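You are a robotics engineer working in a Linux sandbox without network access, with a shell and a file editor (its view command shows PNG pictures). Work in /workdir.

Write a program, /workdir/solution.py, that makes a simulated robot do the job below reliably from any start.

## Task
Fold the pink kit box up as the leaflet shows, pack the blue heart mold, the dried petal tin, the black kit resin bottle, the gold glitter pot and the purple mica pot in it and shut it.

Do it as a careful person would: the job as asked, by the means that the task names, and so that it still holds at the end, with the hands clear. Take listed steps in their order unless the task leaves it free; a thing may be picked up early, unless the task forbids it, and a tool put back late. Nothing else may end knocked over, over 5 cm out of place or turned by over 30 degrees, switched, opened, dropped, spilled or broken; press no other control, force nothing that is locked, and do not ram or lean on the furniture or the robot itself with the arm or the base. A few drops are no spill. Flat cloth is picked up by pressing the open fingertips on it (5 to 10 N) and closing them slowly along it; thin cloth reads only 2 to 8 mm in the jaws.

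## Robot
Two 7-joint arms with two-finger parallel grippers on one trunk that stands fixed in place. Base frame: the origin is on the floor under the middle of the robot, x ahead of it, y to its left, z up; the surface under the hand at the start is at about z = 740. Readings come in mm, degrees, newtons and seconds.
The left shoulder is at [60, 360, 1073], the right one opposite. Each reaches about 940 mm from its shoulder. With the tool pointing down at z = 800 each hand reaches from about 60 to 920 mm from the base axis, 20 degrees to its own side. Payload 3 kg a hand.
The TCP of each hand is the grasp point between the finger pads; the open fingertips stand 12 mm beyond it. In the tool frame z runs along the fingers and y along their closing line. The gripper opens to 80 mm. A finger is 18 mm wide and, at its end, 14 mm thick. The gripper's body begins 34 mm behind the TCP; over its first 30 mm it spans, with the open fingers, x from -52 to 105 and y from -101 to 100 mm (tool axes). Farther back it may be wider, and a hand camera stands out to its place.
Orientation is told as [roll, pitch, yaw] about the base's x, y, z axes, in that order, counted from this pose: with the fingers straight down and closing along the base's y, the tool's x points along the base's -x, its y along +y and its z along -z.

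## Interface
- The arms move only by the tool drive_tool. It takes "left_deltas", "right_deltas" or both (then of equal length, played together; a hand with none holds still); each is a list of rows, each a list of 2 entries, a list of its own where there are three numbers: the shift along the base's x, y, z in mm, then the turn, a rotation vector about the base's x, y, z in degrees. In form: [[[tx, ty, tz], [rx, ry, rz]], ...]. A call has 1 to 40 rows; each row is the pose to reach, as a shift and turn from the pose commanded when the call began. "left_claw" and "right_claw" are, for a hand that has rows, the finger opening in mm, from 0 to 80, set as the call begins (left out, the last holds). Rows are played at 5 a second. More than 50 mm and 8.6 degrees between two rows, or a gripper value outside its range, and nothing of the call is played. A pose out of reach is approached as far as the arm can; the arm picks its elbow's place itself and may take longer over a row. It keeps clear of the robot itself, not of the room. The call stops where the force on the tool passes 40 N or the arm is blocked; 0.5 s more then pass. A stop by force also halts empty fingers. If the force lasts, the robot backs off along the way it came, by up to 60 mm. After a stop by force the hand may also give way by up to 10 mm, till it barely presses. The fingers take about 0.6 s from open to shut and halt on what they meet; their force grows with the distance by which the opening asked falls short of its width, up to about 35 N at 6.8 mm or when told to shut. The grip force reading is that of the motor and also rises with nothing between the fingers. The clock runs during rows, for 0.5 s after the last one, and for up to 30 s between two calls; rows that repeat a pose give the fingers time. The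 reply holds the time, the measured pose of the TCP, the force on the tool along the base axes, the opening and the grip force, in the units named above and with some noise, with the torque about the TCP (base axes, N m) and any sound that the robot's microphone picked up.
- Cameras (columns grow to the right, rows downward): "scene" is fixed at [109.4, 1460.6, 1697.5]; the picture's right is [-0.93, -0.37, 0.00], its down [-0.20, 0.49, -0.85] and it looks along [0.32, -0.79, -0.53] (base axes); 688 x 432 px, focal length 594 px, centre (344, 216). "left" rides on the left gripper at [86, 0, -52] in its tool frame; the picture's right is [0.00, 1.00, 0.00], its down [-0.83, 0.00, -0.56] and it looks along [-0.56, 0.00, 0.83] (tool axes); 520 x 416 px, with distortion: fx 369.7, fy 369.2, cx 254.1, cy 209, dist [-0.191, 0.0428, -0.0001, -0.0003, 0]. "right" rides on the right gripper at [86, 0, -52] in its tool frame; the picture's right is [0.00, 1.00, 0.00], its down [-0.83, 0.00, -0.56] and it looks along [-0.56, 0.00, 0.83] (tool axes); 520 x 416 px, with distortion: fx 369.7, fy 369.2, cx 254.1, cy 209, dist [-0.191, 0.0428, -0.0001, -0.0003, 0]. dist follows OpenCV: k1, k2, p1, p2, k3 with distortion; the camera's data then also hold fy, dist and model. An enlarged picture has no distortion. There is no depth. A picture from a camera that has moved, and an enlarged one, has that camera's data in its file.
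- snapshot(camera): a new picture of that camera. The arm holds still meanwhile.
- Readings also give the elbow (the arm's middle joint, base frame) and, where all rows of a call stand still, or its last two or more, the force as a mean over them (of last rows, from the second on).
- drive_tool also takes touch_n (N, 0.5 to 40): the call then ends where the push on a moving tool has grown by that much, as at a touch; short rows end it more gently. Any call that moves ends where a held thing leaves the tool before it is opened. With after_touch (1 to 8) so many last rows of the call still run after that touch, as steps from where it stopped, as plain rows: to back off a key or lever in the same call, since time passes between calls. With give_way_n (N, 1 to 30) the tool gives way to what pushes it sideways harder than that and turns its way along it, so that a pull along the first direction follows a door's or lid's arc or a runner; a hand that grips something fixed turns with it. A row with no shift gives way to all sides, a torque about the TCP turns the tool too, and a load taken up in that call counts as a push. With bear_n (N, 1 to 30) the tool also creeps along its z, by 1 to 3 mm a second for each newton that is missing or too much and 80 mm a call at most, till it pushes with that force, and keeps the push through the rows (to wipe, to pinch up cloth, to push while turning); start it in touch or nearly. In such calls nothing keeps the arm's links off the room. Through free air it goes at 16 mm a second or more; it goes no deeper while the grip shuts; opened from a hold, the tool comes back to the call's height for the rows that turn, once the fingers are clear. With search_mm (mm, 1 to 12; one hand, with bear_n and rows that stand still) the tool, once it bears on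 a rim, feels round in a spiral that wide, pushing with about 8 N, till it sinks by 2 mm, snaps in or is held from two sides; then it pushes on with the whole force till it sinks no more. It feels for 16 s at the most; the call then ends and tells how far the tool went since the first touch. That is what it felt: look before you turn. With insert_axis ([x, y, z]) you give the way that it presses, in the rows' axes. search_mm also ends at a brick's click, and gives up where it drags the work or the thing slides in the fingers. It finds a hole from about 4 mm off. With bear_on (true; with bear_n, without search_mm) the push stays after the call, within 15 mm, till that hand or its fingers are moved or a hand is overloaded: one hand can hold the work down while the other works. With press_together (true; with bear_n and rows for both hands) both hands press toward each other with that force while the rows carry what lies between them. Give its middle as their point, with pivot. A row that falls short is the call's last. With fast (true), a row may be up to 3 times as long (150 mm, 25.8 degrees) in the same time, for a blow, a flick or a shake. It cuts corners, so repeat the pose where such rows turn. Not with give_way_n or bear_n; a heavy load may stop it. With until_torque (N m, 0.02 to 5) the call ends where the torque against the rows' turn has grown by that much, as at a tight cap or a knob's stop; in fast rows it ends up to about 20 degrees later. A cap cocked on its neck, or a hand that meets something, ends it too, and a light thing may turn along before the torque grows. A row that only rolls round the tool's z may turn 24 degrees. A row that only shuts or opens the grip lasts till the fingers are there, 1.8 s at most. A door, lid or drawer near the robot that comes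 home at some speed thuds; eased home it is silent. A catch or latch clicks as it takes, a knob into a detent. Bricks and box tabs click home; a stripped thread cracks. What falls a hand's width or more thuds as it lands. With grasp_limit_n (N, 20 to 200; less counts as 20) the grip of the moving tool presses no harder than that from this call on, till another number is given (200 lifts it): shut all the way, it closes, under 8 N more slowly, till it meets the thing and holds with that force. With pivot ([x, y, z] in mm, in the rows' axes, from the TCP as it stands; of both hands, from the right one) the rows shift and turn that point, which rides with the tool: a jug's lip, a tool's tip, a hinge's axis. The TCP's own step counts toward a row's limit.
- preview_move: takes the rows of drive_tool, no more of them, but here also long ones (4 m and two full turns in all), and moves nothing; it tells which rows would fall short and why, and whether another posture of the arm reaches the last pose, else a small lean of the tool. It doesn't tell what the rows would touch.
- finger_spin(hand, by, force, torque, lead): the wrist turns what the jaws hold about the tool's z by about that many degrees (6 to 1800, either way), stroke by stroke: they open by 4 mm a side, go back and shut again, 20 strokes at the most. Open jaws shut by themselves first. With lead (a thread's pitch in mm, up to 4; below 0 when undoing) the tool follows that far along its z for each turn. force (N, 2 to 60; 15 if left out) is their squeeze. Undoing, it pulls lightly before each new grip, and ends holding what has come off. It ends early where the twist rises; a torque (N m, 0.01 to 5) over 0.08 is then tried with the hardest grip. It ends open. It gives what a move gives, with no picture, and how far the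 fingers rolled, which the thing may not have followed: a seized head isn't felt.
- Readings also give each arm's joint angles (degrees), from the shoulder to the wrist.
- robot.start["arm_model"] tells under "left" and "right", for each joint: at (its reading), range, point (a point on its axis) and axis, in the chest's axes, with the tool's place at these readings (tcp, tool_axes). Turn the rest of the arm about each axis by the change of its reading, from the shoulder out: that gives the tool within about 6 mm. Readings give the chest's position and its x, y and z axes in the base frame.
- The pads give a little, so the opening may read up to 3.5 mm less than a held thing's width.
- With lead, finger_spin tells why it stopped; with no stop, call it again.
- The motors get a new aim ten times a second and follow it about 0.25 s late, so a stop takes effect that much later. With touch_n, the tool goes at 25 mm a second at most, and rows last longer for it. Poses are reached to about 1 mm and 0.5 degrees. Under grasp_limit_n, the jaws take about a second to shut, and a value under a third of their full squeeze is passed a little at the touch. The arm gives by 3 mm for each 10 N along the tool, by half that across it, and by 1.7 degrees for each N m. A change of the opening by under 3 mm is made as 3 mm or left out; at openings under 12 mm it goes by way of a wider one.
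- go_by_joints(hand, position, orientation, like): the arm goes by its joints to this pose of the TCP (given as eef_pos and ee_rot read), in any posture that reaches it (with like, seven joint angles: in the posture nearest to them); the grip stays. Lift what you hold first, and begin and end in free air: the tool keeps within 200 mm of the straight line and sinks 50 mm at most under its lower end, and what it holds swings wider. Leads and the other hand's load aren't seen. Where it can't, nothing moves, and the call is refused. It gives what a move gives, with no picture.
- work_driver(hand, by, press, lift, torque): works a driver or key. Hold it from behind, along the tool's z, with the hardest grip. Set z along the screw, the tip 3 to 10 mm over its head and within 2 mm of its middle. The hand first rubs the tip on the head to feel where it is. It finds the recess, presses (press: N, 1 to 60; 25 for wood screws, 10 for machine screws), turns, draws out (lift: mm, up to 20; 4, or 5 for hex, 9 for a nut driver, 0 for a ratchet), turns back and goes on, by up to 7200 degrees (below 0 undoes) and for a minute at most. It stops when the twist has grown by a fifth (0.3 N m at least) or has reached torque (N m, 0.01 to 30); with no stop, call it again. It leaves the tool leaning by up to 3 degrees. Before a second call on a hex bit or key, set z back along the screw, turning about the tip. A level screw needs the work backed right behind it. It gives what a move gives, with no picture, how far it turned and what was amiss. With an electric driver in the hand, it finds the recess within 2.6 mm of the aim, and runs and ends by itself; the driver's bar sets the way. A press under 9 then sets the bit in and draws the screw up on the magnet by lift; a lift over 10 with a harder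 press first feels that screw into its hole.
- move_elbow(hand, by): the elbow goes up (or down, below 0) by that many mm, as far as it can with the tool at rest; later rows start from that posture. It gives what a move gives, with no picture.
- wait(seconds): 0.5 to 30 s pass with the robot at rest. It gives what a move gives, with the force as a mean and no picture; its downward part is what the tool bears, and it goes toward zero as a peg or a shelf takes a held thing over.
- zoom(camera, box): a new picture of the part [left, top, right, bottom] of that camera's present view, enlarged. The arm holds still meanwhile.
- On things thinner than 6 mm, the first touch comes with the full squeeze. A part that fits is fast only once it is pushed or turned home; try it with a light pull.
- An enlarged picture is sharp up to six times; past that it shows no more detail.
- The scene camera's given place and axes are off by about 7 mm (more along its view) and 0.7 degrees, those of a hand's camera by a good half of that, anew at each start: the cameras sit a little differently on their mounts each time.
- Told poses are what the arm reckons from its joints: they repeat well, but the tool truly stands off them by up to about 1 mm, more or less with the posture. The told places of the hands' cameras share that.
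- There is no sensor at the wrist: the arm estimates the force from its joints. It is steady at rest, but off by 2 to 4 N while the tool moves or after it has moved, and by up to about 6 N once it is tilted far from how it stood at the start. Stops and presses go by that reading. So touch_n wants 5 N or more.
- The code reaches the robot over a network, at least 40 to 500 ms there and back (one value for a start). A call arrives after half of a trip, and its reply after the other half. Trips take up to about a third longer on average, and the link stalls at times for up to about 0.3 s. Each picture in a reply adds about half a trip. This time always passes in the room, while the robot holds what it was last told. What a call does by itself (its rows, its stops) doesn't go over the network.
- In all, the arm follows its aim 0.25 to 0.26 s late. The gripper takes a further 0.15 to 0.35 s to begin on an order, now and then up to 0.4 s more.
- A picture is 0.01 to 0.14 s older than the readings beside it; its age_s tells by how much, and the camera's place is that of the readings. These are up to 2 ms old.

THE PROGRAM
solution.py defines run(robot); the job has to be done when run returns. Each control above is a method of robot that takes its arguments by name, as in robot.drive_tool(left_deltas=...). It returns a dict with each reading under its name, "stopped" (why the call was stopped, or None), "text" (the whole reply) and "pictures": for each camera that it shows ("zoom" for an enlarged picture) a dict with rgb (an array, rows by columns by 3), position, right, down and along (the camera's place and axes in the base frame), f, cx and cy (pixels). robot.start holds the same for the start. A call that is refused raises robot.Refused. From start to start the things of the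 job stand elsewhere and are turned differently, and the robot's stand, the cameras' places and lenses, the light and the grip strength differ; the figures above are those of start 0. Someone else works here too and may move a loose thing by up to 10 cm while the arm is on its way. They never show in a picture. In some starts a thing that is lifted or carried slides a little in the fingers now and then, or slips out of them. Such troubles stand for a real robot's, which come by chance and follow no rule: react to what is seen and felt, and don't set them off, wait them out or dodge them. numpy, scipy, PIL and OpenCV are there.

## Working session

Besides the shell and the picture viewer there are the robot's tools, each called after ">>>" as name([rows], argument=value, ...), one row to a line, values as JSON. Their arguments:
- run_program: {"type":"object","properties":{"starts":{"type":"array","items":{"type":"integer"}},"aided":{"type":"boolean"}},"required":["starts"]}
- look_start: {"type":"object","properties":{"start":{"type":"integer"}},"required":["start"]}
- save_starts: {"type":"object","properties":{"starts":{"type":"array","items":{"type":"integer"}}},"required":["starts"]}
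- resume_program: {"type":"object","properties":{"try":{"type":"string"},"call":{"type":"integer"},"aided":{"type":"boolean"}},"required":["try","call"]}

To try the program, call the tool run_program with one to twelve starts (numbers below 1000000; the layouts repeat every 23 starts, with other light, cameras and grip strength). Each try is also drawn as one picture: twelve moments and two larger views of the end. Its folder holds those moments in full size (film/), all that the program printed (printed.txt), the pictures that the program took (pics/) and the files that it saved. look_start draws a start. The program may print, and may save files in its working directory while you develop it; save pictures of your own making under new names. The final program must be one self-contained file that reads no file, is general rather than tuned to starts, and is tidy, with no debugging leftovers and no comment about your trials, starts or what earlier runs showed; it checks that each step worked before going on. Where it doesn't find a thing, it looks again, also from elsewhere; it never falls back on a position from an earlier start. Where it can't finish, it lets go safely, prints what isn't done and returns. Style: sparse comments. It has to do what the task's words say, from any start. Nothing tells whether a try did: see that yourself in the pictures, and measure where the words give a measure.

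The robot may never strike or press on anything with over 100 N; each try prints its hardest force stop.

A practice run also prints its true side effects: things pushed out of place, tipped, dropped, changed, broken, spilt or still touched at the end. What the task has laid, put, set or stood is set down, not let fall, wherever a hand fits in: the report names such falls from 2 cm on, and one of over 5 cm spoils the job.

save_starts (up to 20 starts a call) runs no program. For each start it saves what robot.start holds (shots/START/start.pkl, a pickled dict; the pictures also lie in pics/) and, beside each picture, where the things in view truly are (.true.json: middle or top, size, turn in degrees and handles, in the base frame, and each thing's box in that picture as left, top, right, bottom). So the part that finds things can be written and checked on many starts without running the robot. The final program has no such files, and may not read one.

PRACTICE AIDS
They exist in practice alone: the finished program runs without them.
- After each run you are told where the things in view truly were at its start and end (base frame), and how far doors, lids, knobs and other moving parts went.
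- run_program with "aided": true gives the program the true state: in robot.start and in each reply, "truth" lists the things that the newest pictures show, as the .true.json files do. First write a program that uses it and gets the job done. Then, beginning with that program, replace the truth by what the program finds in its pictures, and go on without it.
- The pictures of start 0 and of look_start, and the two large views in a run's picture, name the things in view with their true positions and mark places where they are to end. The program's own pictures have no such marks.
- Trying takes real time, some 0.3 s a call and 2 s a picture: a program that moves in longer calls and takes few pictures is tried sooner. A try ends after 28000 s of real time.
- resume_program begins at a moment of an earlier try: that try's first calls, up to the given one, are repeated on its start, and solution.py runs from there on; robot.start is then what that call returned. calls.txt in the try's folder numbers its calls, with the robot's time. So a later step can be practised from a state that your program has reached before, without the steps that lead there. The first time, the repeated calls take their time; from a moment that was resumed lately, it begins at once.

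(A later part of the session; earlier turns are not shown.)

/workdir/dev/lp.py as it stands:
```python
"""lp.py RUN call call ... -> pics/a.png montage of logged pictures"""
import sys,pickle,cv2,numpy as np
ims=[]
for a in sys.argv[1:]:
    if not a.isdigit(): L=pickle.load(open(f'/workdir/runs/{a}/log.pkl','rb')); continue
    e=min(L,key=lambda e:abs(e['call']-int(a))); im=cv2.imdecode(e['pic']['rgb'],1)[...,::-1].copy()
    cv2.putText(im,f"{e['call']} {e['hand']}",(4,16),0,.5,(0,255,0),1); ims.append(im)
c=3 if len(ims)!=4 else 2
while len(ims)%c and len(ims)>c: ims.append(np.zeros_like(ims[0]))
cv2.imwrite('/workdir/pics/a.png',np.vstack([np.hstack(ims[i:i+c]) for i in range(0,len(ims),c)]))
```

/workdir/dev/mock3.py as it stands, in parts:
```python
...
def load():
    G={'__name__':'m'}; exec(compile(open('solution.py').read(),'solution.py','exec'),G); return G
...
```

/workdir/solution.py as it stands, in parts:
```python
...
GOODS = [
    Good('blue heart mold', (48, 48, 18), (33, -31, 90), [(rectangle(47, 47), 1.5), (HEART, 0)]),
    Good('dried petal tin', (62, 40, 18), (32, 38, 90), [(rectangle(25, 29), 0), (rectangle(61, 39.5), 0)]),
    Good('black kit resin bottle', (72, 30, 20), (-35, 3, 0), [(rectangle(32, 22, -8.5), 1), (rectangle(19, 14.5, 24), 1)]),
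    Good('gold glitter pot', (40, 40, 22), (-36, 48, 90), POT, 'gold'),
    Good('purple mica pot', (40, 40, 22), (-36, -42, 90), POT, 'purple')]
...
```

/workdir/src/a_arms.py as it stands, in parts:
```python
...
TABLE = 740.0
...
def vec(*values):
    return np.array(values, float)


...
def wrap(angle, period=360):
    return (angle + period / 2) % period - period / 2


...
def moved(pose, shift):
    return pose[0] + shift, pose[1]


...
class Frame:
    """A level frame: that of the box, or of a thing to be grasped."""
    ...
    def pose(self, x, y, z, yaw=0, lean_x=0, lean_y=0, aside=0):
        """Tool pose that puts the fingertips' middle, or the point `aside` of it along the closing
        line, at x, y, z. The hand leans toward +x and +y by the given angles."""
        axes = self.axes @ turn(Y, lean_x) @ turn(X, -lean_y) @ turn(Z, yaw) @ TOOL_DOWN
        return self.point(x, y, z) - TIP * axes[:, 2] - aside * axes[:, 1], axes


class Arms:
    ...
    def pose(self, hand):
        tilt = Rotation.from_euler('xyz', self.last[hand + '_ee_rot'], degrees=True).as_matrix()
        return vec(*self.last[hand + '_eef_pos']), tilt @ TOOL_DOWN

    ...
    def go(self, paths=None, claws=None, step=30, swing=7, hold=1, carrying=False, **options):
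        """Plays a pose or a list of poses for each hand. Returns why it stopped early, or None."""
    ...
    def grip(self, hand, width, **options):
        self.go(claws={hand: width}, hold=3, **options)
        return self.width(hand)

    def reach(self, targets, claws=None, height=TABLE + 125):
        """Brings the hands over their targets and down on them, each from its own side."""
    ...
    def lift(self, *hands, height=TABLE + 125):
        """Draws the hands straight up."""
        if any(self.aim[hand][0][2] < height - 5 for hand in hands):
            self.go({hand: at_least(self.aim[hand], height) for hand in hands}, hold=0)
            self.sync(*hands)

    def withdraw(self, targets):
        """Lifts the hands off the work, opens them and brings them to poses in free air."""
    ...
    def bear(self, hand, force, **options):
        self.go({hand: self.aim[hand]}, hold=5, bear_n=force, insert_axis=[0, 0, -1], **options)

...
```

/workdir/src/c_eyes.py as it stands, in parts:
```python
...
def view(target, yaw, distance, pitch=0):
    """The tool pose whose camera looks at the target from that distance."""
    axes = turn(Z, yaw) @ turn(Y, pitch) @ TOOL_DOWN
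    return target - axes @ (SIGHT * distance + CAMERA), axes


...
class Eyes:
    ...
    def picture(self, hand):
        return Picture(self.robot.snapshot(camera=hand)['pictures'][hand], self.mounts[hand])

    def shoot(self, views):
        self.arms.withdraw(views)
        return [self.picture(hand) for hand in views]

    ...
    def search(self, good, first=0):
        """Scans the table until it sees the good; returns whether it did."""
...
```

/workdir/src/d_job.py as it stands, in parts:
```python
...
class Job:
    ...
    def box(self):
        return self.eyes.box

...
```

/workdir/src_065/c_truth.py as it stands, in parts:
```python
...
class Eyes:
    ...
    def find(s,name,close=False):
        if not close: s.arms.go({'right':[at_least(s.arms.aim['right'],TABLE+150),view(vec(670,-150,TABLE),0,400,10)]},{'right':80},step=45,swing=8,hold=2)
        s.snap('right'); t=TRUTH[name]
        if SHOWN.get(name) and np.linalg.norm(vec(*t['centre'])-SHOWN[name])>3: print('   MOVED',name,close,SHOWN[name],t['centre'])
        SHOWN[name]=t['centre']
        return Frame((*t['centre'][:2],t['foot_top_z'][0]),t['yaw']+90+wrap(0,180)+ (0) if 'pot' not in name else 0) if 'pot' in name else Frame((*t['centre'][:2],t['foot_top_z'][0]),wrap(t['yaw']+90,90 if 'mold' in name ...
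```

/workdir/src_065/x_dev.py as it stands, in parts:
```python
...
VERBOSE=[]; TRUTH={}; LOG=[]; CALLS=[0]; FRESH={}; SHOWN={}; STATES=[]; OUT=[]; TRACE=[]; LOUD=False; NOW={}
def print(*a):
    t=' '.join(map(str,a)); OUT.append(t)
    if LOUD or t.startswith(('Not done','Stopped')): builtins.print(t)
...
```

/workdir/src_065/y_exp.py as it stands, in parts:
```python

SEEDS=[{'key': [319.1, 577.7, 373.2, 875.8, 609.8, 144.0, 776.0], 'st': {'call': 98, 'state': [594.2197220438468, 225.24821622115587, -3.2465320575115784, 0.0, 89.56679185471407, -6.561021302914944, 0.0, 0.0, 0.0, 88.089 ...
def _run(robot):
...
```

```bash
cd /workdir; cat > dev/exp_tumble.py <<'E'
a=j.arms
V('FW WT IW right')
for f,y in (18,-80),(28,-80):
    a.reach({'right': j.box.pose(0, y, 66, 90)}, {'right': 0})
    a.go({'right': moved(a.aim['right'], Z * -20)}, step=3, hold=0, touch_n=6)
    a.bear('right', f)
    a.go({'right': j.box.pose(0, y, 75, 90)}, hold=2)
VERBOSE.clear()
a.withdraw({'left': j.box.pose(-60, 330, 230, 0, 0, 10)})
e.search(GOODS[0])
S=vec(600,-315,TABLE)
def tr(g):
    t=TRUTH[g.name]; print('   ',g.name,t['centre'],t['size'],t['yaw'],t['tilt'],t['foot_top_z']); return t
def pics(c,yaw):
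    e.shoot({'right': view(vec(c[0]+30,c[1]+40,TABLE+8), 0, 360, 15)})
    for h in 115,66:
        a.go({'right': Frame((c[0],c[1],TABLE),yaw).pose(0,0,h)},{'right':70},step=40,hold=2); e.picture('right')
def take(fr,z,lean,op):
    a.reach({'right':fr.pose(0,0,z+35,0,lean)},{'right':op})
    a.go({'right':fr.pose(0,0,z,0,lean)},step=5,touch_n=12); print('    w',a.grip('right',0,grasp_limit_n=30))
    a.go({'right':moved(a.aim['right'],Z*70)},hold=0)
def put(fr,lean):
    a.go({'right':[fr.pose(0,0,90,0,lean),fr.pose(0,0,42,0,lean)]},hold=1)
    a.go({'right':fr.pose(0,0,5,0,lean)},step=4,touch_n=6); a.grip('right',80); a.go({'right':moved(a.aim['right'],Z*70)},hold=0)
for g in GOODS:
    try:
        e.search(g); home=e.goods[g]; t=tr(g)
        yaw=home.yaw+(90 if g.length>g.width else 0)
        if g.colour: yaw=90
        yaw=wrap(yaw-100,180)+100
        take(Frame((*t['centre'][:2],t['foot_top_z'][0]),yaw),6,-25,80 if g.length>50 else 62)
        put(Frame(S,130),44)
        e.shoot({'right': view(S, 0, 360, 15)}); t=tr(g); pics(t['centre'],40); t=tr(g)
        take(Frame((*t['centre'][:2],TABLE),130),(t['centre'][2]-TABLE)-6,-28,80 if g.length>50 else 62)
        put(Frame(S,130),44)
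        e.shoot({'right': view(S, 0, 360, 15)}); t=tr(g); pics(t['centre'],40); t=tr(g)
        take(Frame((*t['centre'][:2],TABLE),130),7,0,80 if g.length>50 else 62)
        put(Frame(home.origin,yaw),0)
    except Jam as x:
        print('JAM',x); a.grip('right',80); a.lift('right')
for c in (680,-150),(620,-270),(780,-200): e.shoot({'right': view(vec(*c,TABLE+8), 0, 360, 15)})
for g in GOODS: tr(g)
E
grep -n " wall .*BW" runs/066_start{16,86,46}/out.txt | cut -c1-120
C="$(cat dev/exp_tumble.py)"; sed -i 's/try: exec(seed\[.code.\],dict(globals(),j=j,e=e,V=lambda t:VERBOSE.extend(t.split())))/try: exec(seed["code"],dict(globals(),j=j,e=e,V=lambda t:VERBOSE.extend(t.split())))/' dev/seed.py
python3 dev/seed.py "066_start16:208:$C" "066_start86:193:$C" "066_start46:186:$C"; sed -n '184,190p' runs/066_start46/calls.txt
```

```text
runs/066_start16/out.txt:17:#208 t539 wall WT=83(true 76) IW=96(true 103) BW=28 LID=-4 FL=110(true 50) box 613,88,-6.0 e
runs/066_start86/out.txt:16:#193 t495 wall WT=83(true 78) IW=96(true 101) BW=29 LID=-5 FL=106(true 50) box 606,84,-7.4 e
runs/066_start46/out.txt:16:#187 t478 wall BW=26 FL=48 box 607,87,-7.6 err 1.1,2.0,0.4 q0.93 j3 1 1 cpu3
184 474.7 s drive_tool
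185 478.2 s drive_tool
186 478.5 s snapshot
187 478.9 s snapshot
188 485.4 s drive_tool
189 487.8 s drive_tool
190 488.0 s snapshot
```

```bash
cd /workdir; C="$(cat dev/exp_tumble.py)"; python3 dev/seed.py "066_start16:208:$C" "066_start86:193:$C" "066_start46:187:$C"; echo ok
```

```text
ok
```

>>> resume_program(try="066_start16", call=208, aided=true)

```text
start 16: the program ran to its end; ended at 989 s after 213 calls; force stops 1, the hardest at 40 N; side effects: none; picture: runs/067_start16/film.png
truly, at the start (base frame, mm): pink kit box middle [609.0, 185.0, 741.0], turned 7.0 degrees; blue heart mold middle [736.0, -196.0, 757.0], turned -101.0 degrees; pink kit box inside top [609.0, 187.0, 743.0], turned 7.0 degrees; dried petal tin middle [607.0, -182.0, 757.0], turned -93.0 degrees; black kit resin bottle middle [740.0, -111.0, 758.0], turned -92.0 degrees; gold glitter pot middle [651.0, -101.0, 759.0], turned -86.0 degrees; purple mica pot middle [566.0, -98.0, 759.0], turned -104.0 degrees; pink kit box left side middle [491.0, 172.0, 741.0], turned to -0.0 degrees (shut 90.0, open 0.0); pink kit box left back ear middle [479.0, 283.0, 741.0], turned to 0.0 degrees (shut 90.0, open 0.0); pink kit box back wall middle [596.0, 298.0, 741.0], turned to -0.0 degrees (shut 90.0, open 0.0); kit goods board middle [651.0, -144.0, 744.0], turned -96.0 degrees; pink kit box left front ear middle [505.0, 60.0, 741.0], turned to -0.0 degrees (shut 90.0, open 0.0); pink kit box front wall middle [622.0, 73.0, 741.0], turned to -0.0 degrees (shut 90.0, open 0.0); pink kit box wall top middle [625.0, 43.0, 741.0], turned to -0.0 degrees (shut 90.0, open 0.0); pink kit box right side middle [726.0, 199.0, 741.0], turned to 0.0 degrees (shut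 90.0, open 0.0); pink kit box left lid wing middle [476.0, 396.0, 741.0], turned to 0.0 degrees (shut 90.0, open 0.0)
truly, at the end (base frame, mm): pink kit box middle [613.0, 87.0, 741.0], turned -6.0 degrees; blue heart mold middle [688.0, -157.0, 757.0], turned -95.0 degrees; pink kit box inside top [613.0, 88.0, 743.0], turned -6.0 degrees; dried petal tin middle [607.0, -181.0, 757.0], turned 88.0 degrees; black kit resin bottle middle [742.0, -111.0, 758.0], turned 88.0 degrees; gold glitter pot middle [650.0, -99.0, 759.0], turned 48.0 degrees; purple mica pot middle [568.0, -98.0, 759.0], turned 88.0 degrees; pink kit box lid flap middle [643.0, 373.0, 854.0], turned to 50.1 degrees (shut 90.0, open 0.0); pink kit box left lid wing middle [549.0, 297.0, 819.0], turned to 95.2 degrees (shut 90.0, open 0.0); pink kit box lid middle [635.0, 294.0, 799.0], turned to -1.2 degrees (shut 90.0, open 0.0); pink kit box right lid wing middle [718.0, 280.0, 819.0], turned to 95.8 degrees (shut 90.0, open 0.0); kit goods board middle [651.0, -144.0, 744.0], turned -96.0 degrees; pink kit box right front ear middle [667.0, -3.0, 768.0], turned to 89.6 degrees (shut 90.0, open 0.0); pink kit box back wall middle [624.0, 197.0, 753.0], turned to 25.9 degrees (shut 90.0, open 0.0); pink kit box wall top middle [604.0, 4.0, 795.0], turned to 85.3 degrees (shut 90.0, open 0.0); pink kit box left back ear middle [559.0, 177.0, 768.0], turned to 88.9 degrees (shut 90.0, open 0.0)
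truly, parts that move: pink kit box left side turns from 90 (shut) to 0 (open) degrees: -0 at the start, -0 to 159.4 on the way, 89.1 at the end; pink kit box left back ear turns from 90 (shut) to 0 (open) degrees: 0 at the start, -72.8 to 171.3 on the way, 88.9 at the end; pink kit box back wall turns from 90 (shut) to 0 (open) degrees: -0 at the start, -0.5 to 25.9 on the way, 25.9 at the end; pink kit box left front ear turns from 90 (shut) to 0 (open) degrees: -0 at the start, -72.8 to 156.9 on the way, 89.6 at the end; pink kit box front wall turns from 90 (shut) to 0 (open) degrees: -0 at the start, -0 to 90.6 on the way, 89.5 at the end; pink kit box wall top turns from 90 (shut) to 0 (open) degrees: -0 at the start, -0 to 86.3 on the way, 85.3 at the end; pink kit box right side turns from 90 (shut) to 0 (open) degrees: 0 at the start, 0 to 159.8 on the way, 89.1 at the end; pink kit box left lid wing turns from 90 (shut) to 0 (open) degrees: 0 at the start, 0 to 172 on the way, 95.2 at the end
-313.0, 749.0] [40.0, 62.0, 18.0] 130.0 180 [740.0, 758.0]
    dried petal tin [598.0, -313.0, 749.0] [40.0, 62.0, 18.0] 130.0 180 [740.0, 758.0]
    w 61.3
#279 search heart:[688, -156, 748]e0.5/0 petal:[606, -182, 748]e0.7/-1 resin:[738, -111, 748]e2.5/-2 glitter:[651, -100, 748]e0.5 mica:[566, -98, 748]e0.5 cpu1
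    black kit resin bottle [740.0, -111.0, 758.0] [30.0, 72.0, 20.0] -92.0 0 [748.0, 768.0]
    w 71.5
    black kit resin bottle [596.0, -311.0, 755.0] [30.0, 72.0, 20.0] 34.0 90 [740.0, 770.0]
    black kit resin bottle [596.0, -311.0, 755.0] [30.0, 72.0, 20.0] 34.0 90 [740.0, 770.0]
    w 72.5
    black kit resin bottle [594.0, -306.0, 750.0] [30.0, 72.0, 20.0] 133.0 180 [740.0, 760.0]
    black kit resin bottle [594.0, -306.0, 750.0] [30.0, 72.0, 20.0] 133.0 180 [740.0, 760.0]
    w 72.0
#325 search heart:[688, -157, 748]e0.0/0 petal:[606, -182, 748]e0.7/-1 resin:[738, -111, 748]e0.5/-3 glitter:[651, -100, 748]e1.0 mica:[566, -98, 748]e0.5 cpu1
    gold glitter pot [651.0, -101.0, 759.0] [40.0, 40.0, 22.0] -86.0 0 [748.0, 770.0]
    w 38.8
    gold glitter pot [604.0, -295.0, 760.0] [40.0, 40.0, 22.0] 34.0 86 [731.0, 789.0]
    gold glitter pot [604.0, -295.0, 760.0] [40.0, 40.0, 22.0] 34.0 86 [731.0, 789.0]
    w 38.8
    gold glitter pot [591.0, -303.0, 751.0] [40.0, 40.0, 22.0] 88.0 180 [740.0, 762.0]
    gold glitter pot [591.0, -303.0, 751.0] [40.0, 40.0, 22.0] 88.0 180 [740.0, 762.0]
    w 37.2
#371 search heart:[688, -156, 748]e1.0/0 petal:[606, -182, 748]e0.7/-1 resin:[738, -111, 748]e4.5/-2 glitter:[651, -100, 748]e1.4 mica:[566, -98, 748]e0.5 cpu1
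    purple mica pot [566.0, -98.0, 759.0] [40.0, 40.0, 22.0] -104.0 0 [748.0, 770.0]
    w 38.6
    purple mica pot [594.0, -303.0, 760.0] [40.0, 40.0, 22.0] -113.0 86 [737.0, 783.0]
    purple mica pot [594.0, -303.0, 760.0] [40.0, 40.0, 22.0] -113.0 86 [737.0, 783.0]
    w 38.6
    purple mica pot [597.0, -308.0, 751.0] [40.0, 40.0, 22.0] 127.0 180 [740.0, 762.0]
    purple mica pot [597.0, -308.0, 751.0] [40.0, 40.0, 22.0] 127.0 180 [740.0, 762.0]
    w 37.2
    blue heart mold [688.0, -157.0, 757.0] [48.0, 48.0, 18.0] -95.0 0 [748.0, 766.0]
    dried petal tin [607.0, -181.0, 757.0] [40.0, 62.0, 18.0] 88.0 180 [748.0, 766.0]
    black kit resin bottle [742.0, -111.0, 758.0] [30.0, 72.0, 20.0] 88.0 180 [748.0, 768.0]
    gold glitter pot [650.0, -99.0, 759.0] [40.0, 40.0, 22.0] 48.0 180 [748.0, 770.0]
    purple mica pot [568.0, -98.0, 759.0] [40.0, 40.0, 22.0] 88.0 180 [748.0, 770.0]
```

```bash
cd /workdir; head -32 runs/067_start16/out.txt | cut -c1-200; python3 - <<'E'
import pickle
L=pickle.load(open('runs/067_start16/log.pkl','rb'))
print([e['call'] for e in L])
E
```

```text
 #209 _run:1319 FW=90 WT=76 IW=103 rF[0, 0, 1] w0.0 g17 [612.0, 87.0] -6.0 
 #210 _run:1319 FW=90 WT=76 IW=103 rF[0, 0, 0] w0.0 g17 [612.0, 87.0] -6.0 
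 #211 _run:1319 FW=90 WT=80 IW=99 rF[-5, -2, 18] w0.0 g17 [613.0, 87.0] -6.0 
 #212 _run:1319 FW=90 WT=80 IW=99 rF[-1, -1, 0] w0.0 g17 [613.0, 87.0] -6.0 
 #213 _run:1319 FW=90 WT=80 IW=99 rF[0, 0, 2] w0.0 g17 [613.0, 87.0] -6.0 
 #214 _run:1319 FW=90 WT=80 IW=99 rF[-1, 0, 2] w0.0 g17 [613.0, 87.0] -6.0 
 #215 _run:1319 FW=90 WT=86 IW=94 rF[-9, -5, 28] w0.0 g17 [613.0, 87.0] -6.0 
 #216 _run:1319 FW=90 WT=85 IW=94 rF[1, 1, -1] w0.0 g18 [613.0, 87.0] -6.0 
#220 search heart:[734, -196, 748]e1.6/-2 petal:[606, -181, 748]e1.1/0 resin:[738, -111, 748]e2.0/-1 glitter:[651, -100, 748]e0.5 mica:[566, -98, 748]e0.5 cpu1
#222 search heart:[734, -196, 748]e1.6/-2 petal:[606, -181, 748]e1.4/0 resin:[738, -111, 748]e2.0/-1 glitter:[651, -100, 748]e0.5 mica:[566, -98, 748]e0.5 cpu1
    blue heart mold [736.0, -196.0, 757.0] [48.0, 48.0, 18.0] -101.0 0 [748.0, 766.0]
    w 0.0
   #229 !! grip:172<_run:1319 stopped in row 1 (right hand): the force on the tool passed its limit at 40 N (the readings are from after the stop); the commanded pose is now the measured one
JAM stopped in row 1 (right hand): the force on the tool passed its limit at 40 N (the readings are from after the stop); the commanded pose is now the measured one
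#233 search heart:[686, -160, 748]e0.7/1 petal:[606, -182, 748]e0.7/0 resin:[738, -111, 748]e2.0/-2 glitter:[651, -100, 748]e0.5 mica:[566, -98, 748]e0.5 cpu1
    dried petal tin [607.0, -182.0, 757.0] [40.0, 62.0, 18.0] -93.0 0 [748.0, 766.0]
    w 61.3
    dried petal tin [598.0, -314.0, 760.0] [40.0, 62.0, 18.0] -51.0 90 [740.0, 780.0]
    dried petal tin [598.0, -314.0, 760.0] [40.0, 62.0, 18.0] -51.0 90 [740.0, 780.0]
    w 61.6
    dried petal tin [598.0, -313.0, 749.0] [40.0, 62.0, 18.0] 130.0 180 [740.0, 758.0]
    dried petal tin [598.0, -313.0, 749.0] [40.0, 62.0, 18.0] 130.0 180 [740.0, 758.0]
    w 61.3
#279 search heart:[688, -156, 748]e0.5/0 petal:[606, -182, 748]e0.7/-1 resin:[738, -111, 748]e2.5/-2 glitter:[651, -100, 748]e0.5 mica:[566, -98, 748]e0.5 cpu1
    black kit resin bottle [740.0, -111.0, 758.0] [30.0, 72.0, 20.0] -92.0 0 [748.0, 768.0]
    w 71.5
    black kit resin bottle [596.0, -311.0, 755.0] [30.0, 72.0, 20.0] 34.0 90 [740.0, 770.0]
    black kit resin bottle [596.0, -311.0, 755.0] [30.0, 72.0, 20.0] 34.0 90 [740.0, 770.0]
    w 72.5
    black kit resin bottle [594.0, -306.0, 750.0] [30.0, 72.0, 20.0] 133.0 180 [740.0, 760.0]
    black kit resin bottle [594.0, -306.0, 750.0] [30.0, 72.0, 20.0] 133.0 180 [740.0, 760.0]
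    w 72.0
[220, 222, 233, 245, 247, 249, 251, 262, 264, 266, 268, 279, 290, 292, 294, 296, 308, 310, 312, 314, 325, 336, 338, 340, 342, 354, 356, 358, 360, 371, 382, 384, 386, 388, 400, 402, 404, 406, 417, 419, 421]
```

```bash
cd /workdir; python3 dev/lp.py 067_start16 249 266 417 294 312 340 358 386 404
```

```text
(no output)
```

View /workdir/pics/a.png

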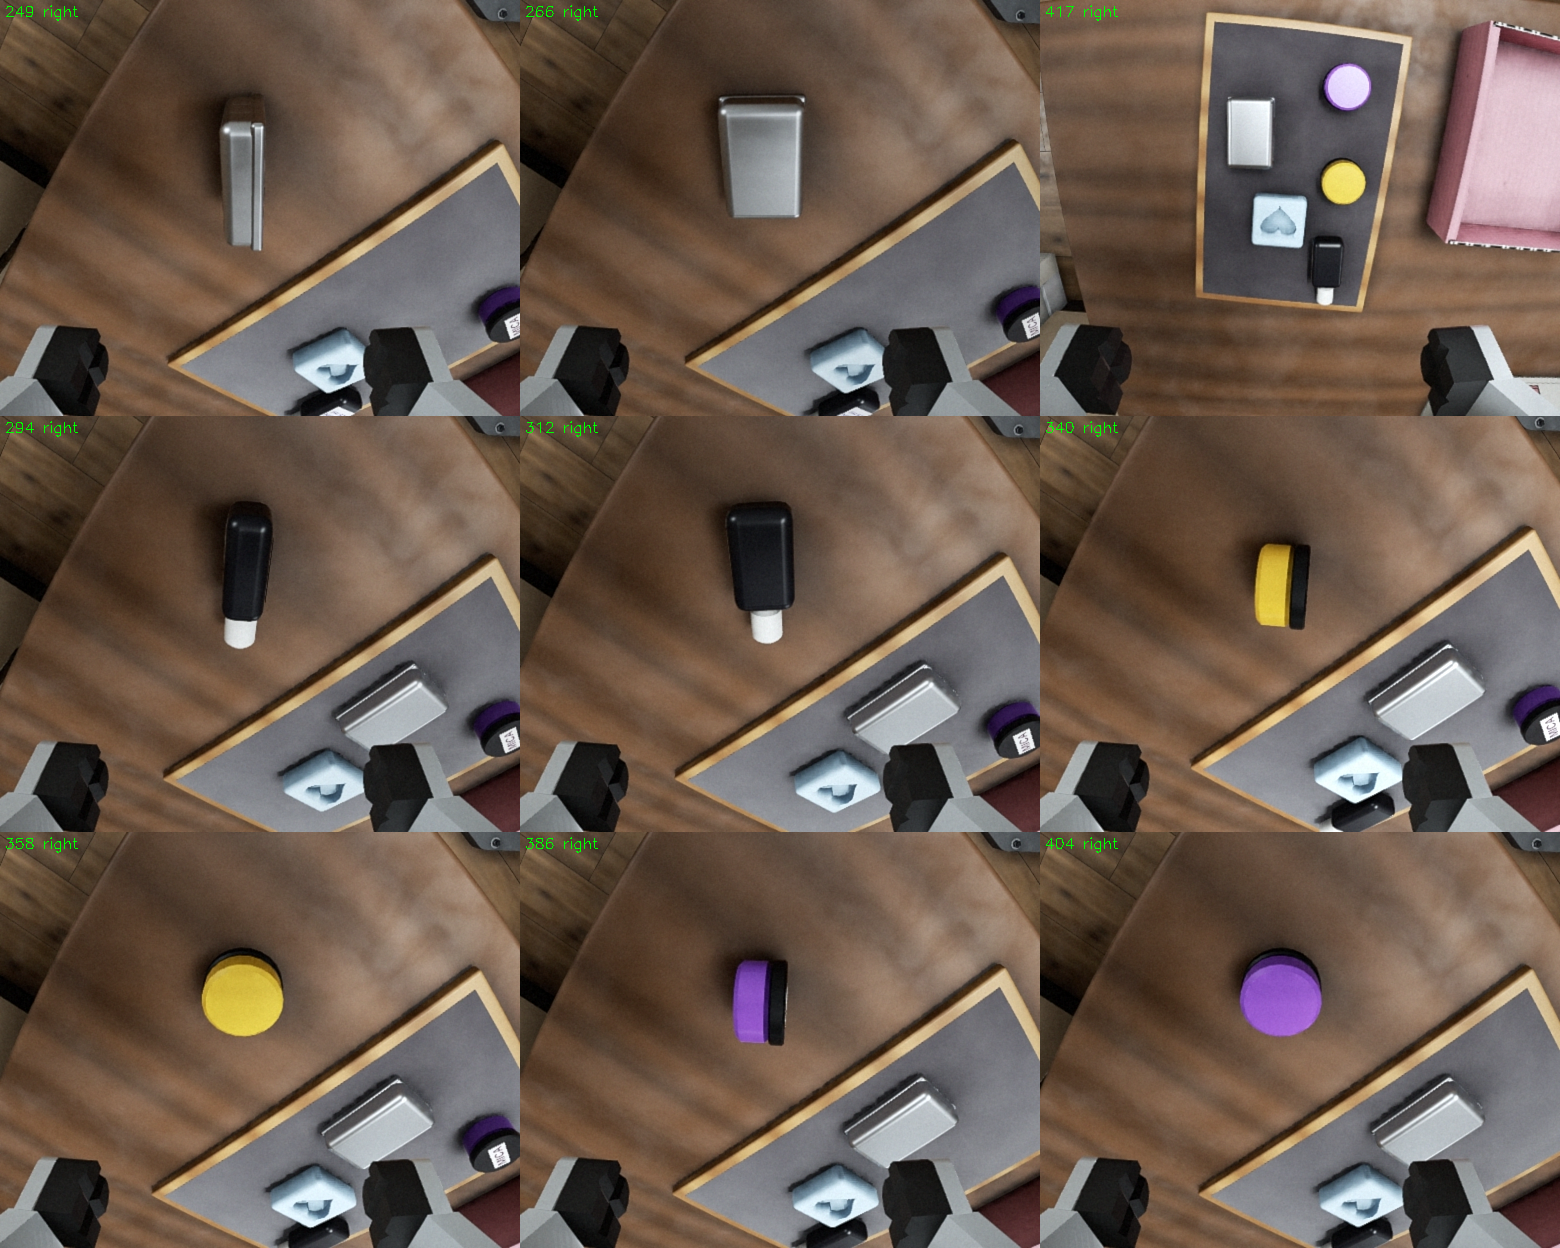

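>>> resume_program(try="066_start86", call=193, aided=true)

```text
start 86: the program ran to its end; ended at 945 s after 213 calls; force stops 1, the hardest at 40 N; side effects: dried petal tin was let fall 4 cm into its place; picture: runs/068_start86/film.png
truly, at the start (base frame, mm): pink kit box middle [624.0, 202.0, 741.0], turned -7.0 degrees; blue heart mold middle [769.0, -185.0, 757.0], turned -95.0 degrees; pink kit box inside top [625.0, 203.0, 743.0], turned -7.0 degrees; dried petal tin middle [639.0, -184.0, 757.0], turned -87.0 degrees; black kit resin bottle middle [764.0, -100.0, 758.0], turned -86.0 degrees; gold glitter pot middle [674.0, -99.0, 759.0], turned -80.0 degrees; purple mica pot middle [589.0, -105.0, 759.0], turned -98.0 degrees; pink kit box left side middle [507.0, 216.0, 741.0], turned to 0.0 degrees (shut 90.0, open 0.0); pink kit box left back ear middle [521.0, 327.0, 741.0], turned to 0.0 degrees (shut 90.0, open 0.0); pink kit box back wall middle [638.0, 314.0, 741.0], turned to -0.0 degrees (shut 90.0, open 0.0); pink kit box left front ear middle [494.0, 104.0, 741.0], turned to -0.0 degrees (shut 90.0, open 0.0); pink kit box front wall middle [611.0, 89.0, 741.0], turned to -0.0 degrees (shut 90.0, open 0.0); kit goods board middle [679.0, -141.0, 744.0], turned -90.0 degrees; pink kit box wall top middle [607.0, 59.0, 741.0], turned to -0.0 degrees (shut 90.0, open 0.0); pink kit box right side middle [742.0, 187.0, 741.0], turned to 0.0 degrees (shut 90.0, open 0.0); pink kit box inner wall middle [604.0, 30.0, 741.0], turned to -0.0 degrees (shut 90.0, open 0.0)
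truly, at the end (base frame, mm): pink kit box middle [606.0, 84.0, 741.0], turned -8.0 degrees; blue heart mold middle [769.0, -185.0, 757.0], turned -95.0 degrees; pink kit box inside top [606.0, 85.0, 743.0], turned -8.0 degrees; dried petal tin middle [600.0, -311.0, 749.0], turned 132.0 degrees; black kit resin bottle middle [766.0, -102.0, 758.0], turned 91.0 degrees; gold glitter pot middle [675.0, -99.0, 759.0], turned 79.0 degrees; purple mica pot middle [591.0, -108.0, 759.0], turned 109.0 degrees; pink kit box lid flap middle [644.0, 368.0, 856.0], turned to 49.6 degrees (shut 90.0, open 0.0); pink kit box left lid wing middle [548.0, 295.0, 820.0], turned to 95.4 degrees (shut 90.0, open 0.0); pink kit box lid middle [633.0, 290.0, 800.0], turned to -1.0 degrees (shut 90.0, open 0.0); pink kit box right lid wing middle [717.0, 273.0, 820.0], turned to 96.4 degrees (shut 90.0, open 0.0); kit goods board middle [679.0, -141.0, 744.0], turned -90.0 degrees; pink kit box right front ear middle [657.0, -7.0, 768.0], turned to 89.6 degrees (shut 90.0, open 0.0); pink kit box back wall middle [620.0, 193.0, 753.0], turned to 26.3 degrees (shut 90.0, open 0.0); pink kit box wall top middle [595.0, 1.0, 795.0], turned to 85.4 degrees (shut 90.0, open 0.0); pink kit box left back ear middle [555.0, 174.0, 768.0], turned to 90.7 degrees (shut 90.0, open 0.0)
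truly, parts that move: pink kit box left side turns from 90 (shut) to 0 (open) degrees: 0 at the start, 0 to 159.9 on the way, 89.1 at the end; pink kit box left back ear turns from 90 (shut) to 0 (open) degrees: 0 at the start, -74.4 to 172 on the way, 90.7 at the end; pink kit box back wall turns from 90 (shut) to 0 (open) degrees: -0 at the start, -1 to 26.3 on the way, 26.3 at the end; pink kit box left front ear turns from 90 (shut) to 0 (open) degrees: -0 at the start, -74.4 to 157.1 on the way, 89.6 at the end; pink kit box front wall turns from 90 (shut) to 0 (open) degrees: -0 at the start, -0 to 90.5 on the way, 89.5 at the end; pink kit box wall top turns from 90 (shut) to 0 (open) degrees: -0 at the start, -0 to 86.3 on the way, 85.4 at the end; pink kit box right side turns from 90 (shut) to 0 (open) degrees: 0 at the start, 0 to 159.6 on the way, 89.1 at the end; pink kit box inner wall turns from 90 (shut) to 0 (open) degrees: -0 at the start, -0 to 124.4 on the way, 93.8 at the end
, 62.0, 18.0] 130.0 180 [740.0, 758.0]
    dried petal tin [598.0, -313.0, 749.0] [40.0, 62.0, 18.0] 130.0 180 [740.0, 758.0]
    w 61.4
#265 search heart:[768, -184, 748]e1.1/0 petal:[640, -184, 748]e123.4/-38 resin:[763, -100, 748]e1.0/-2 glitter:[676, -100, 748]e1.6 mica:[590, -106, 748]e1.6 cpu1
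    black kit resin bottle [764.0, -100.0, 758.0] [30.0, 72.0, 20.0] -86.0 0 [748.0, 768.0]
    w 71.5
    black kit resin bottle [595.0, -309.0, 773.0] [30.0, 72.0, 20.0] -151.0 90 [758.0, 788.0]
    black kit resin bottle [595.0, -309.0, 773.0] [30.0, 72.0, 20.0] -151.0 90 [758.0, 788.0]
    w 71.5
    black kit resin bottle [599.0, -314.0, 768.0] [30.0, 72.0, 20.0] 130.0 180 [758.0, 778.0]
    black kit resin bottle [599.0, -314.0, 768.0] [30.0, 72.0, 20.0] 130.0 180 [758.0, 778.0]
    w 71.7
#311 search heart:[767, -185, 748]e2.0/0 petal:[640, -184, 748]e124.6/-38 resin:[763, -100, 748]e270.6/-38 glitter:[676, -99, 748]e1.5 mica:[590, -106, 748]e1.6 cpu1
    gold glitter pot [674.0, -99.0, 759.0] [40.0, 40.0, 22.0] -80.0 0 [748.0, 770.0]
    w 38.5
    gold glitter pot [591.0, -305.0, 778.0] [40.0, 40.0, 22.0] 19.0 86 [754.0, 802.0]
    gold glitter pot [591.0, -305.0, 778.0] [40.0, 40.0, 22.0] 19.0 86 [754.0, 802.0]
    w 38.5
    gold glitter pot [597.0, -311.0, 769.0] [40.0, 40.0, 22.0] 119.0 180 [758.0, 780.0]
    gold glitter pot [597.0, -311.0, 769.0] [40.0, 40.0, 22.0] 119.0 180 [758.0, 780.0]
    w 38.5
#357 search heart:[767, -185, 748]e2.0/1 petal:[640, -184, 748]e124.6/-38 resin:[763, -100, 748]e3.6/1 glitter:[676, -99, 748]e0.5 mica:[590, -106, 748]e1.6 cpu1
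    purple mica pot [589.0, -105.0, 759.0] [40.0, 40.0, 22.0] -98.0 0 [748.0, 770.0]
    w 38.5
    purple mica pot [588.0, -310.0, 778.0] [40.0, 40.0, 22.0] -130.0 86 [750.0, 805.0]
    purple mica pot [588.0, -310.0, 778.0] [40.0, 40.0, 22.0] -130.0 86 [750.0, 805.0]
    w 38.7
    purple mica pot [599.0, -307.0, 769.0] [40.0, 40.0, 22.0] 150.0 180 [758.0, 780.0]
    purple mica pot [599.0, -307.0, 769.0] [40.0, 40.0, 22.0] 150.0 180 [758.0, 780.0]
    w 38.9
    blue heart mold [769.0, -185.0, 757.0] [48.0, 48.0, 18.0] -95.0 0 [748.0, 766.0]
    dried petal tin [600.0, -311.0, 749.0] [40.0, 62.0, 18.0] 132.0 180 [740.0, 758.0]
    black kit resin bottle [766.0, -102.0, 758.0] [30.0, 72.0, 20.0] 91.0 180 [748.0, 768.0]
    gold glitter pot [675.0, -99.0, 759.0] [40.0, 40.0, 22.0] 79.0 180 [748.0, 770.0]
    purple mica pot [591.0, -108.0, 759.0] [40.0, 40.0, 22.0] 109.0 180 [748.0, 770.0]
```

>>> resume_program(try="066_start46", call=187, aided=true)

```text
start 46: the program ran to its end; ended at 992 s after 247 calls; force stops 0; side effects: none; picture: runs/069_start46/film.png
truly, at the start (base frame, mm): pink kit box middle [615.0, 173.0, 741.0], turned 0.0 degrees; blue heart mold middle [748.0, -193.0, 757.0], turned -93.0 degrees; pink kit box inside top [614.0, 175.0, 743.0], turned 0.0 degrees; dried petal tin middle [618.0, -197.0, 757.0], turned -85.0 degrees; black kit resin bottle middle [740.0, -108.0, 758.0], turned -84.0 degrees; gold glitter pot middle [650.0, -111.0, 759.0], turned -78.0 degrees; purple mica pot middle [566.0, -120.0, 759.0], turned -96.0 degrees; pink kit box back wall middle [614.0, 286.0, 741.0], turned to -0.0 degrees (shut 90.0, open 0.0); pink kit box left back ear middle [496.0, 285.0, 741.0], turned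 to 0.0 degrees (shut 90.0, open 0.0); pink kit box left side middle [496.0, 173.0, 741.0], turned to -0.0 degrees (shut 90.0, open 0.0); pink kit box lid middle [614.0, 394.0, 741.0], turned to 0.0 degrees (shut 90.0, open 0.0); pink kit box right back ear middle [732.0, 286.0, 741.0], turned to 0.0 degrees (shut 90.0, open 0.0); pink kit box left lid wing middle [506.0, 397.0, 741.0], turned to 0.0 degrees (shut 90.0, open 0.0); pink kit box right side middle [733.0, 173.0, 741.0], turned to 0.0 degrees (shut 90.0, open 0.0); kit goods board middle [657.0, -153.0, 744.0], turned -88.0 degrees; pink kit box right lid wing middle [721.0, 398.0, 741.0], turned to 0.0 degrees (shut 90.0, open 0.0)
truly, at the end (base frame, mm): pink kit box middle [606.0, 85.0, 741.0], turned -7.0 degrees; blue heart mold middle [745.0, -181.0, 772.0], turned -92.0 degrees; pink kit box inside top [607.0, 87.0, 743.0], turned -7.0 degrees; dried petal tin middle [616.0, -195.0, 757.0], turned 95.0 degrees; black kit resin bottle middle [742.0, -108.0, 758.0], turned 93.0 degrees; gold glitter pot middle [558.0, -276.0, 751.0], turned -26.0 degrees; purple mica pot middle [650.0, -111.0, 767.0], turned 179.0 degrees; pink kit box lid flap middle [644.0, 370.0, 855.0], turned to 49.7 degrees (shut 90.0, open 0.0); pink kit box left lid wing middle [548.0, 297.0, 819.0], turned to 95.3 degrees (shut 90.0, open 0.0); pink kit box lid middle [633.0, 292.0, 799.0], turned to -1.2 degrees (shut 90.0, open 0.0); pink kit box right lid wing middle [717.0, 275.0, 819.0], turned to 96.3 degrees (shut 90.0, open 0.0); kit goods board middle [657.0, -153.0, 744.0], turned -88.0 degrees; pink kit box right front ear middle [657.0, -6.0, 768.0], turned to 89.6 degrees (shut 90.0, open 0.0); pink kit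 box back wall middle [621.0, 195.0, 753.0], turned to 26.1 degrees (shut 90.0, open 0.0); pink kit box wall top middle [595.0, 2.0, 794.0], turned to 91.3 degrees (shut 90.0, open 0.0); pink kit box left back ear middle [555.0, 175.0, 768.0], turned to 91.0 degrees (shut 90.0, open 0.0)
truly, parts that move: pink kit box back wall turns from 90 (shut) to 0 (open) degrees: -0 at the start, -0.7 to 26.1 on the way, 26.1 at the end; pink kit box left back ear turns from 90 (shut) to 0 (open) degrees: 0 at the start, -74.5 to 171.8 on the way, 91 at the end; pink kit box left side turns from 90 (shut) to 0 (open) degrees: -0 at the start, -0 to 159.9 on the way, 89.4 at the end; pink kit box lid turns from 90 (shut) to 0 (open) degrees: 0 at the start, -1.2 to 7.6 on the way, -1.2 at the end; pink kit box right back ear turns from 90 (shut) to 0 (open) degrees: 0 at the start, -73.7 to 171.1 on the way, 89 at the end; pink kit box left lid wing turns from 90 (shut) to 0 (open) degrees: 0 at the start, 0 to 172 on the way, 95.3 at the end; pink kit box right side turns from 90 (shut) to 0 (open) degrees: 0 at the start, 0 to 159.5 on the way, 89.4 at the end; pink kit box right lid wing turns from 90 (shut) to 0 (open) degrees: 0 at the start, 0 to 172 on the way, 96.3 at the end
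749.0] [40.0, 62.0, 18.0] 130.0 180 [740.0, 758.0]
    dried petal tin [598.0, -311.0, 749.0] [40.0, 62.0, 18.0] 130.0 180 [740.0, 758.0]
    w 61.5
#293 search heart:[747, -190, 748]e1.1/0 petal:[619, -195, 748]e3.0/0 resin:[739, -107, 748]e1.4/0 glitter:[567, -118, 748]e83.3 mica:[652, -109, 748]e86.2 cpu1
    black kit resin bottle [740.0, -108.0, 758.0] [30.0, 72.0, 20.0] -84.0 0 [748.0, 768.0]
    w 71.5
    black kit resin bottle [590.0, -304.0, 755.0] [30.0, 72.0, 20.0] -87.0 90 [740.0, 770.0]
    black kit resin bottle [590.0, -304.0, 755.0] [30.0, 72.0, 20.0] -87.0 90 [740.0, 770.0]
    w 71.5
    black kit resin bottle [593.0, -305.0, 750.0] [30.0, 72.0, 20.0] 127.0 180 [740.0, 760.0]
    black kit resin bottle [593.0, -305.0, 750.0] [30.0, 72.0, 20.0] 127.0 180 [740.0, 760.0]
    w 72.0
#339 search heart:[747, -190, 748]e8.7/-1 petal:[619, -195, 748]e3.0/0 resin:[739, -107, 748]e0.0/3 glitter:[567, -118, 748]e83.3 mica:[652, -109, 748]e86.2 cpu1
    gold glitter pot [650.0, -111.0, 759.0] [40.0, 40.0, 22.0] -78.0 0 [748.0, 770.0]
    w 38.5
    gold glitter pot [594.0, -309.0, 760.0] [40.0, 40.0, 22.0] 22.0 86 [736.0, 784.0]
    gold glitter pot [594.0, -309.0, 760.0] [40.0, 40.0, 22.0] 22.0 86 [736.0, 784.0]
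    w 38.5
    gold glitter pot [599.0, -313.0, 751.0] [40.0, 40.0, 22.0] 120.0 180 [740.0, 762.0]
    gold glitter pot [599.0, -313.0, 751.0] [40.0, 40.0, 22.0] 120.0 180 [740.0, 762.0]
    w 38.2
#385 search heart:[747, -190, 748]e8.7/-1 petal:[619, -195, 748]e3.0/0 resin:[739, -107, 748]e0.0/3 glitter:[567, -118, 748]e2.2 mica:[652, -109, 748]e86.2 cpu1
    purple mica pot [566.0, -120.0, 759.0] [40.0, 40.0, 22.0] -96.0 0 [748.0, 770.0]
    w 39.0
    purple mica pot [585.0, -330.0, 751.0] [40.0, 40.0, 22.0] -153.0 0 [740.0, 762.0]
    purple mica pot [585.0, -330.0, 751.0] [40.0, 40.0, 22.0] -153.0 0 [740.0, 762.0]
    w 38.8
    purple mica pot [591.0, -303.0, 760.0] [40.0, 40.0, 22.0] -141.0 86 [736.0, 784.0]
    purple mica pot [591.0, -303.0, 760.0] [40.0, 40.0, 22.0] -141.0 86 [736.0, 784.0]
    w 38.8
    blue heart mold [745.0, -181.0, 772.0] [48.0, 48.0, 18.0] -92.0 90 [748.0, 796.0]
    dried petal tin [616.0, -195.0, 757.0] [40.0, 62.0, 18.0] 95.0 180 [748.0, 766.0]
    black kit resin bottle [742.0, -108.0, 758.0] [30.0, 72.0, 20.0] 93.0 180 [748.0, 768.0]
    gold glitter pot [558.0, -276.0, 751.0] [40.0, 40.0, 22.0] -26.0 0 [740.0, 762.0]
    purple mica pot [650.0, -111.0, 767.0] [40.0, 40.0, 22.0] 179.0 86 [743.0, 791.0]
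```

```bash
cd /workdir; python3 - <<'E'
import pickle
T=pickle.load(open('runs/068_start86/trace.pkl','rb'))
for e in T:
    if 252<=e['call']<=265 and e['name']!='snapshot':
        r=e['reply']; print(e['call'],e['where'],r['right_eef_pos'],r['right_width'],(r['stopped'] or '')[:70],[(t['centre'],t['tilt']) for t in r['truth'] if 'tin' in t['name']],[l for l in r['text'].split('\n') if 'heard' in l])
for r in '068_start86','069_start46':
    print([e['call'] for e in pickle.load(open(f'runs/{r}/log.pkl','rb'))])
E
head -9 runs/068_start86/out.txt runs/069_start46/out.txt | cut -c1-150; grep -n "heard" runs/066_start82/out.txt runs/066_start86/out.txt runs/064_start17/out.txt
```

```text
252 _run:1319 [597.9, -312.2, 817.9] 69.7  [([598.0, -313.0, 749.0], 180)] []
254 reach:181<_run:1319 [597.9, -312.5, 794.2] 79.6  [([598.0, -313.0, 749.0], 180)] []
255 _run:1319 [597.8, -312.9, 759.1] 79.6  [([598.0, -313.0, 749.0], 180)] []
256 grip:172<_run:1319 [597.8, -312.9, 759.1] 61.4  [([598.0, -313.0, 749.0], 180)] []
257 _run:1319 [597.2, -313.5, 828.5] 33.0 stopped in row 3 (right hand): the held thing left the tool; the comma [([607.0, -303.0, 749.0], 180)] []
258 _run:1319 [597.4, -313.0, 828.6] 0.0  [([607.0, -303.0, 749.0], 180)] []
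259 _run:1319 [639.4, -183.7, 802.2] 0.0  [([607.0, -303.0, 749.0], 180)] []
260 _run:1319 [639.5, -183.9, 764.6] 0.0  [([607.0, -303.0, 749.0], 180)] []
261 grip:172<_run:1319 [639.5, -184.0, 764.7] 80.1  [([607.0, -303.0, 749.0], 180)] []
262 _run:1319 [639.2, -184.3, 835.2] 80.1  [([607.0, -303.0, 749.0], 180)] []
263 lift:187<withdraw:192 [639.5, -183.7, 865.7] 80.1  [([607.0, -303.0, 749.0], 180)] []
264 withdraw:194<search:729 [632.6, -150.1, 1015.4] 80.1  [([607.0, -303.0, 749.0], 180)] []
[205, 207, 218, 230, 232, 234, 236, 247, 249, 251, 253, 265, 276, 278, 280, 282, 294, 296, 298, 300, 311, 322, 324, 326, 328, 340, 342, 344, 346, 357, 368, 370, 372, 374, 385, 387, 389, 391, 402, 404, 406]
[199, 201, 213, 215, 217, 219, 230, 232, 234, 236, 247, 259, 261, 263, 265, 276, 278, 280, 282, 293, 304, 306, 308, 310, 322, 324, 326, 328, 339, 350, 352, 354, 356, 368, 370, 372, 374, 385, 396, 398, 400, 402, 413, 415, 417, 419, 430, 432, 434]
==> runs/068_start86/out.txt <==
 #194 _run:1319 FW=90 WT=78 IW=101 rF[0, -1, 0] w0.0 g17 [605.0, 84.0] -8.0 
 #195 _run:1319 FW=90 WT=78 IW=101 rF[1, 0, 1] w0.0 g16 [605.0, 84.0] -8.0 
 #196 _run:1319 FW=90 WT=79 IW=100 rF[-5, -3, 18] w0.0 g16 [606.0, 84.0] -8.0 
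 #197 _run:1319 FW=90 WT=79 IW=100 rF[1, -1, 0] w0.0 g17 [605.0, 83.0] -8.0 
 #198 _run:1319 FW=90 WT=80 IW=99 rF[0, 0, 4] w0.0 g17 [605.0, 84.0] -8.0 
 #199 _run:1319 FW=90 WT=80 IW=99 rF[1, -1, 2] w0.0 g17 [606.0, 84.0] -8.0 
 #200 _run:1319 FW=90 WT=86 IW=94 rF[-8, -4, 28] w0.0 g17 [606.0, 84.0] -8.0 
 #201 _run:1319 FW=90 WT=85 IW=94 rF[-1, -1, 0] w0.0 g17 [606.0, 84.0] -8.0 
#205 search heart:[768, -185, 748]e1.5/0 petal:[640, -184, 748]e1.0/0 resin:[763, -100, 748]e1.0/-1 glitter:[676, -100, 748]e1.6 mica:[590, -106, 748]

==> runs/069_start46/out.txt <==
 #188 _run:1319 FW=90 WT=85 IW=94 rF[0, 0, 0] w0.0 g19 [605.0, 85.0] -8.0 
 #189 _run:1319 FW=90 WT=86 IW=93 rF[-1, 0, 0] w0.0 g19 [606.0, 85.0] -8.0 
 #190 _run:1319 FW=90 WT=89 IW=90 rF[-5, -1, 19] w0.0 g19 [606.0, 85.0] -7.0 
 #191 _run:1319 FW=90 WT=90 IW=90 rF[0, 0, -1] w0.0 g19 [606.0, 84.0] -8.0 
 #192 _run:1319 FW=90 WT=90 IW=89 rF[-2, 0, 4] w0.0 g19 [606.0, 85.0] -8.0 
 #193 _run:1319 FW=90 WT=91 IW=88 rF[-1, 0, 2] w0.0 g19 [606.0, 85.0] -8.0 
 #194 _run:1319 FW=90 WT=91 IW=88 rF[-10, -5, 28] w0.0 g19 [606.0, 85.0] -7.0 
 #195 _run:1319 FW=90 WT=91 IW=88 rF[0, 0, -1] w0.0 g19 [606.0, 85.0] -7.0 
#199 search heart:[747, -190, 748]e3.6/-2 petal:[619, -195, 748]e2.2/0 resin:[739, -106, 748]e1.8/0 glitter:[567, -118, 748]e83.3 mica:[652, -109, 748
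runs/066_start82/out.txt:10:   #124 !! latch:919<roll_front:907 heard: click, click
runs/066_start86/out.txt:10:   #130 !! grip:172<latch:922 heard: click, click
runs/064_start17/out.txt:10:   #119 !! grip:172<latch:893 heard: click, click
```

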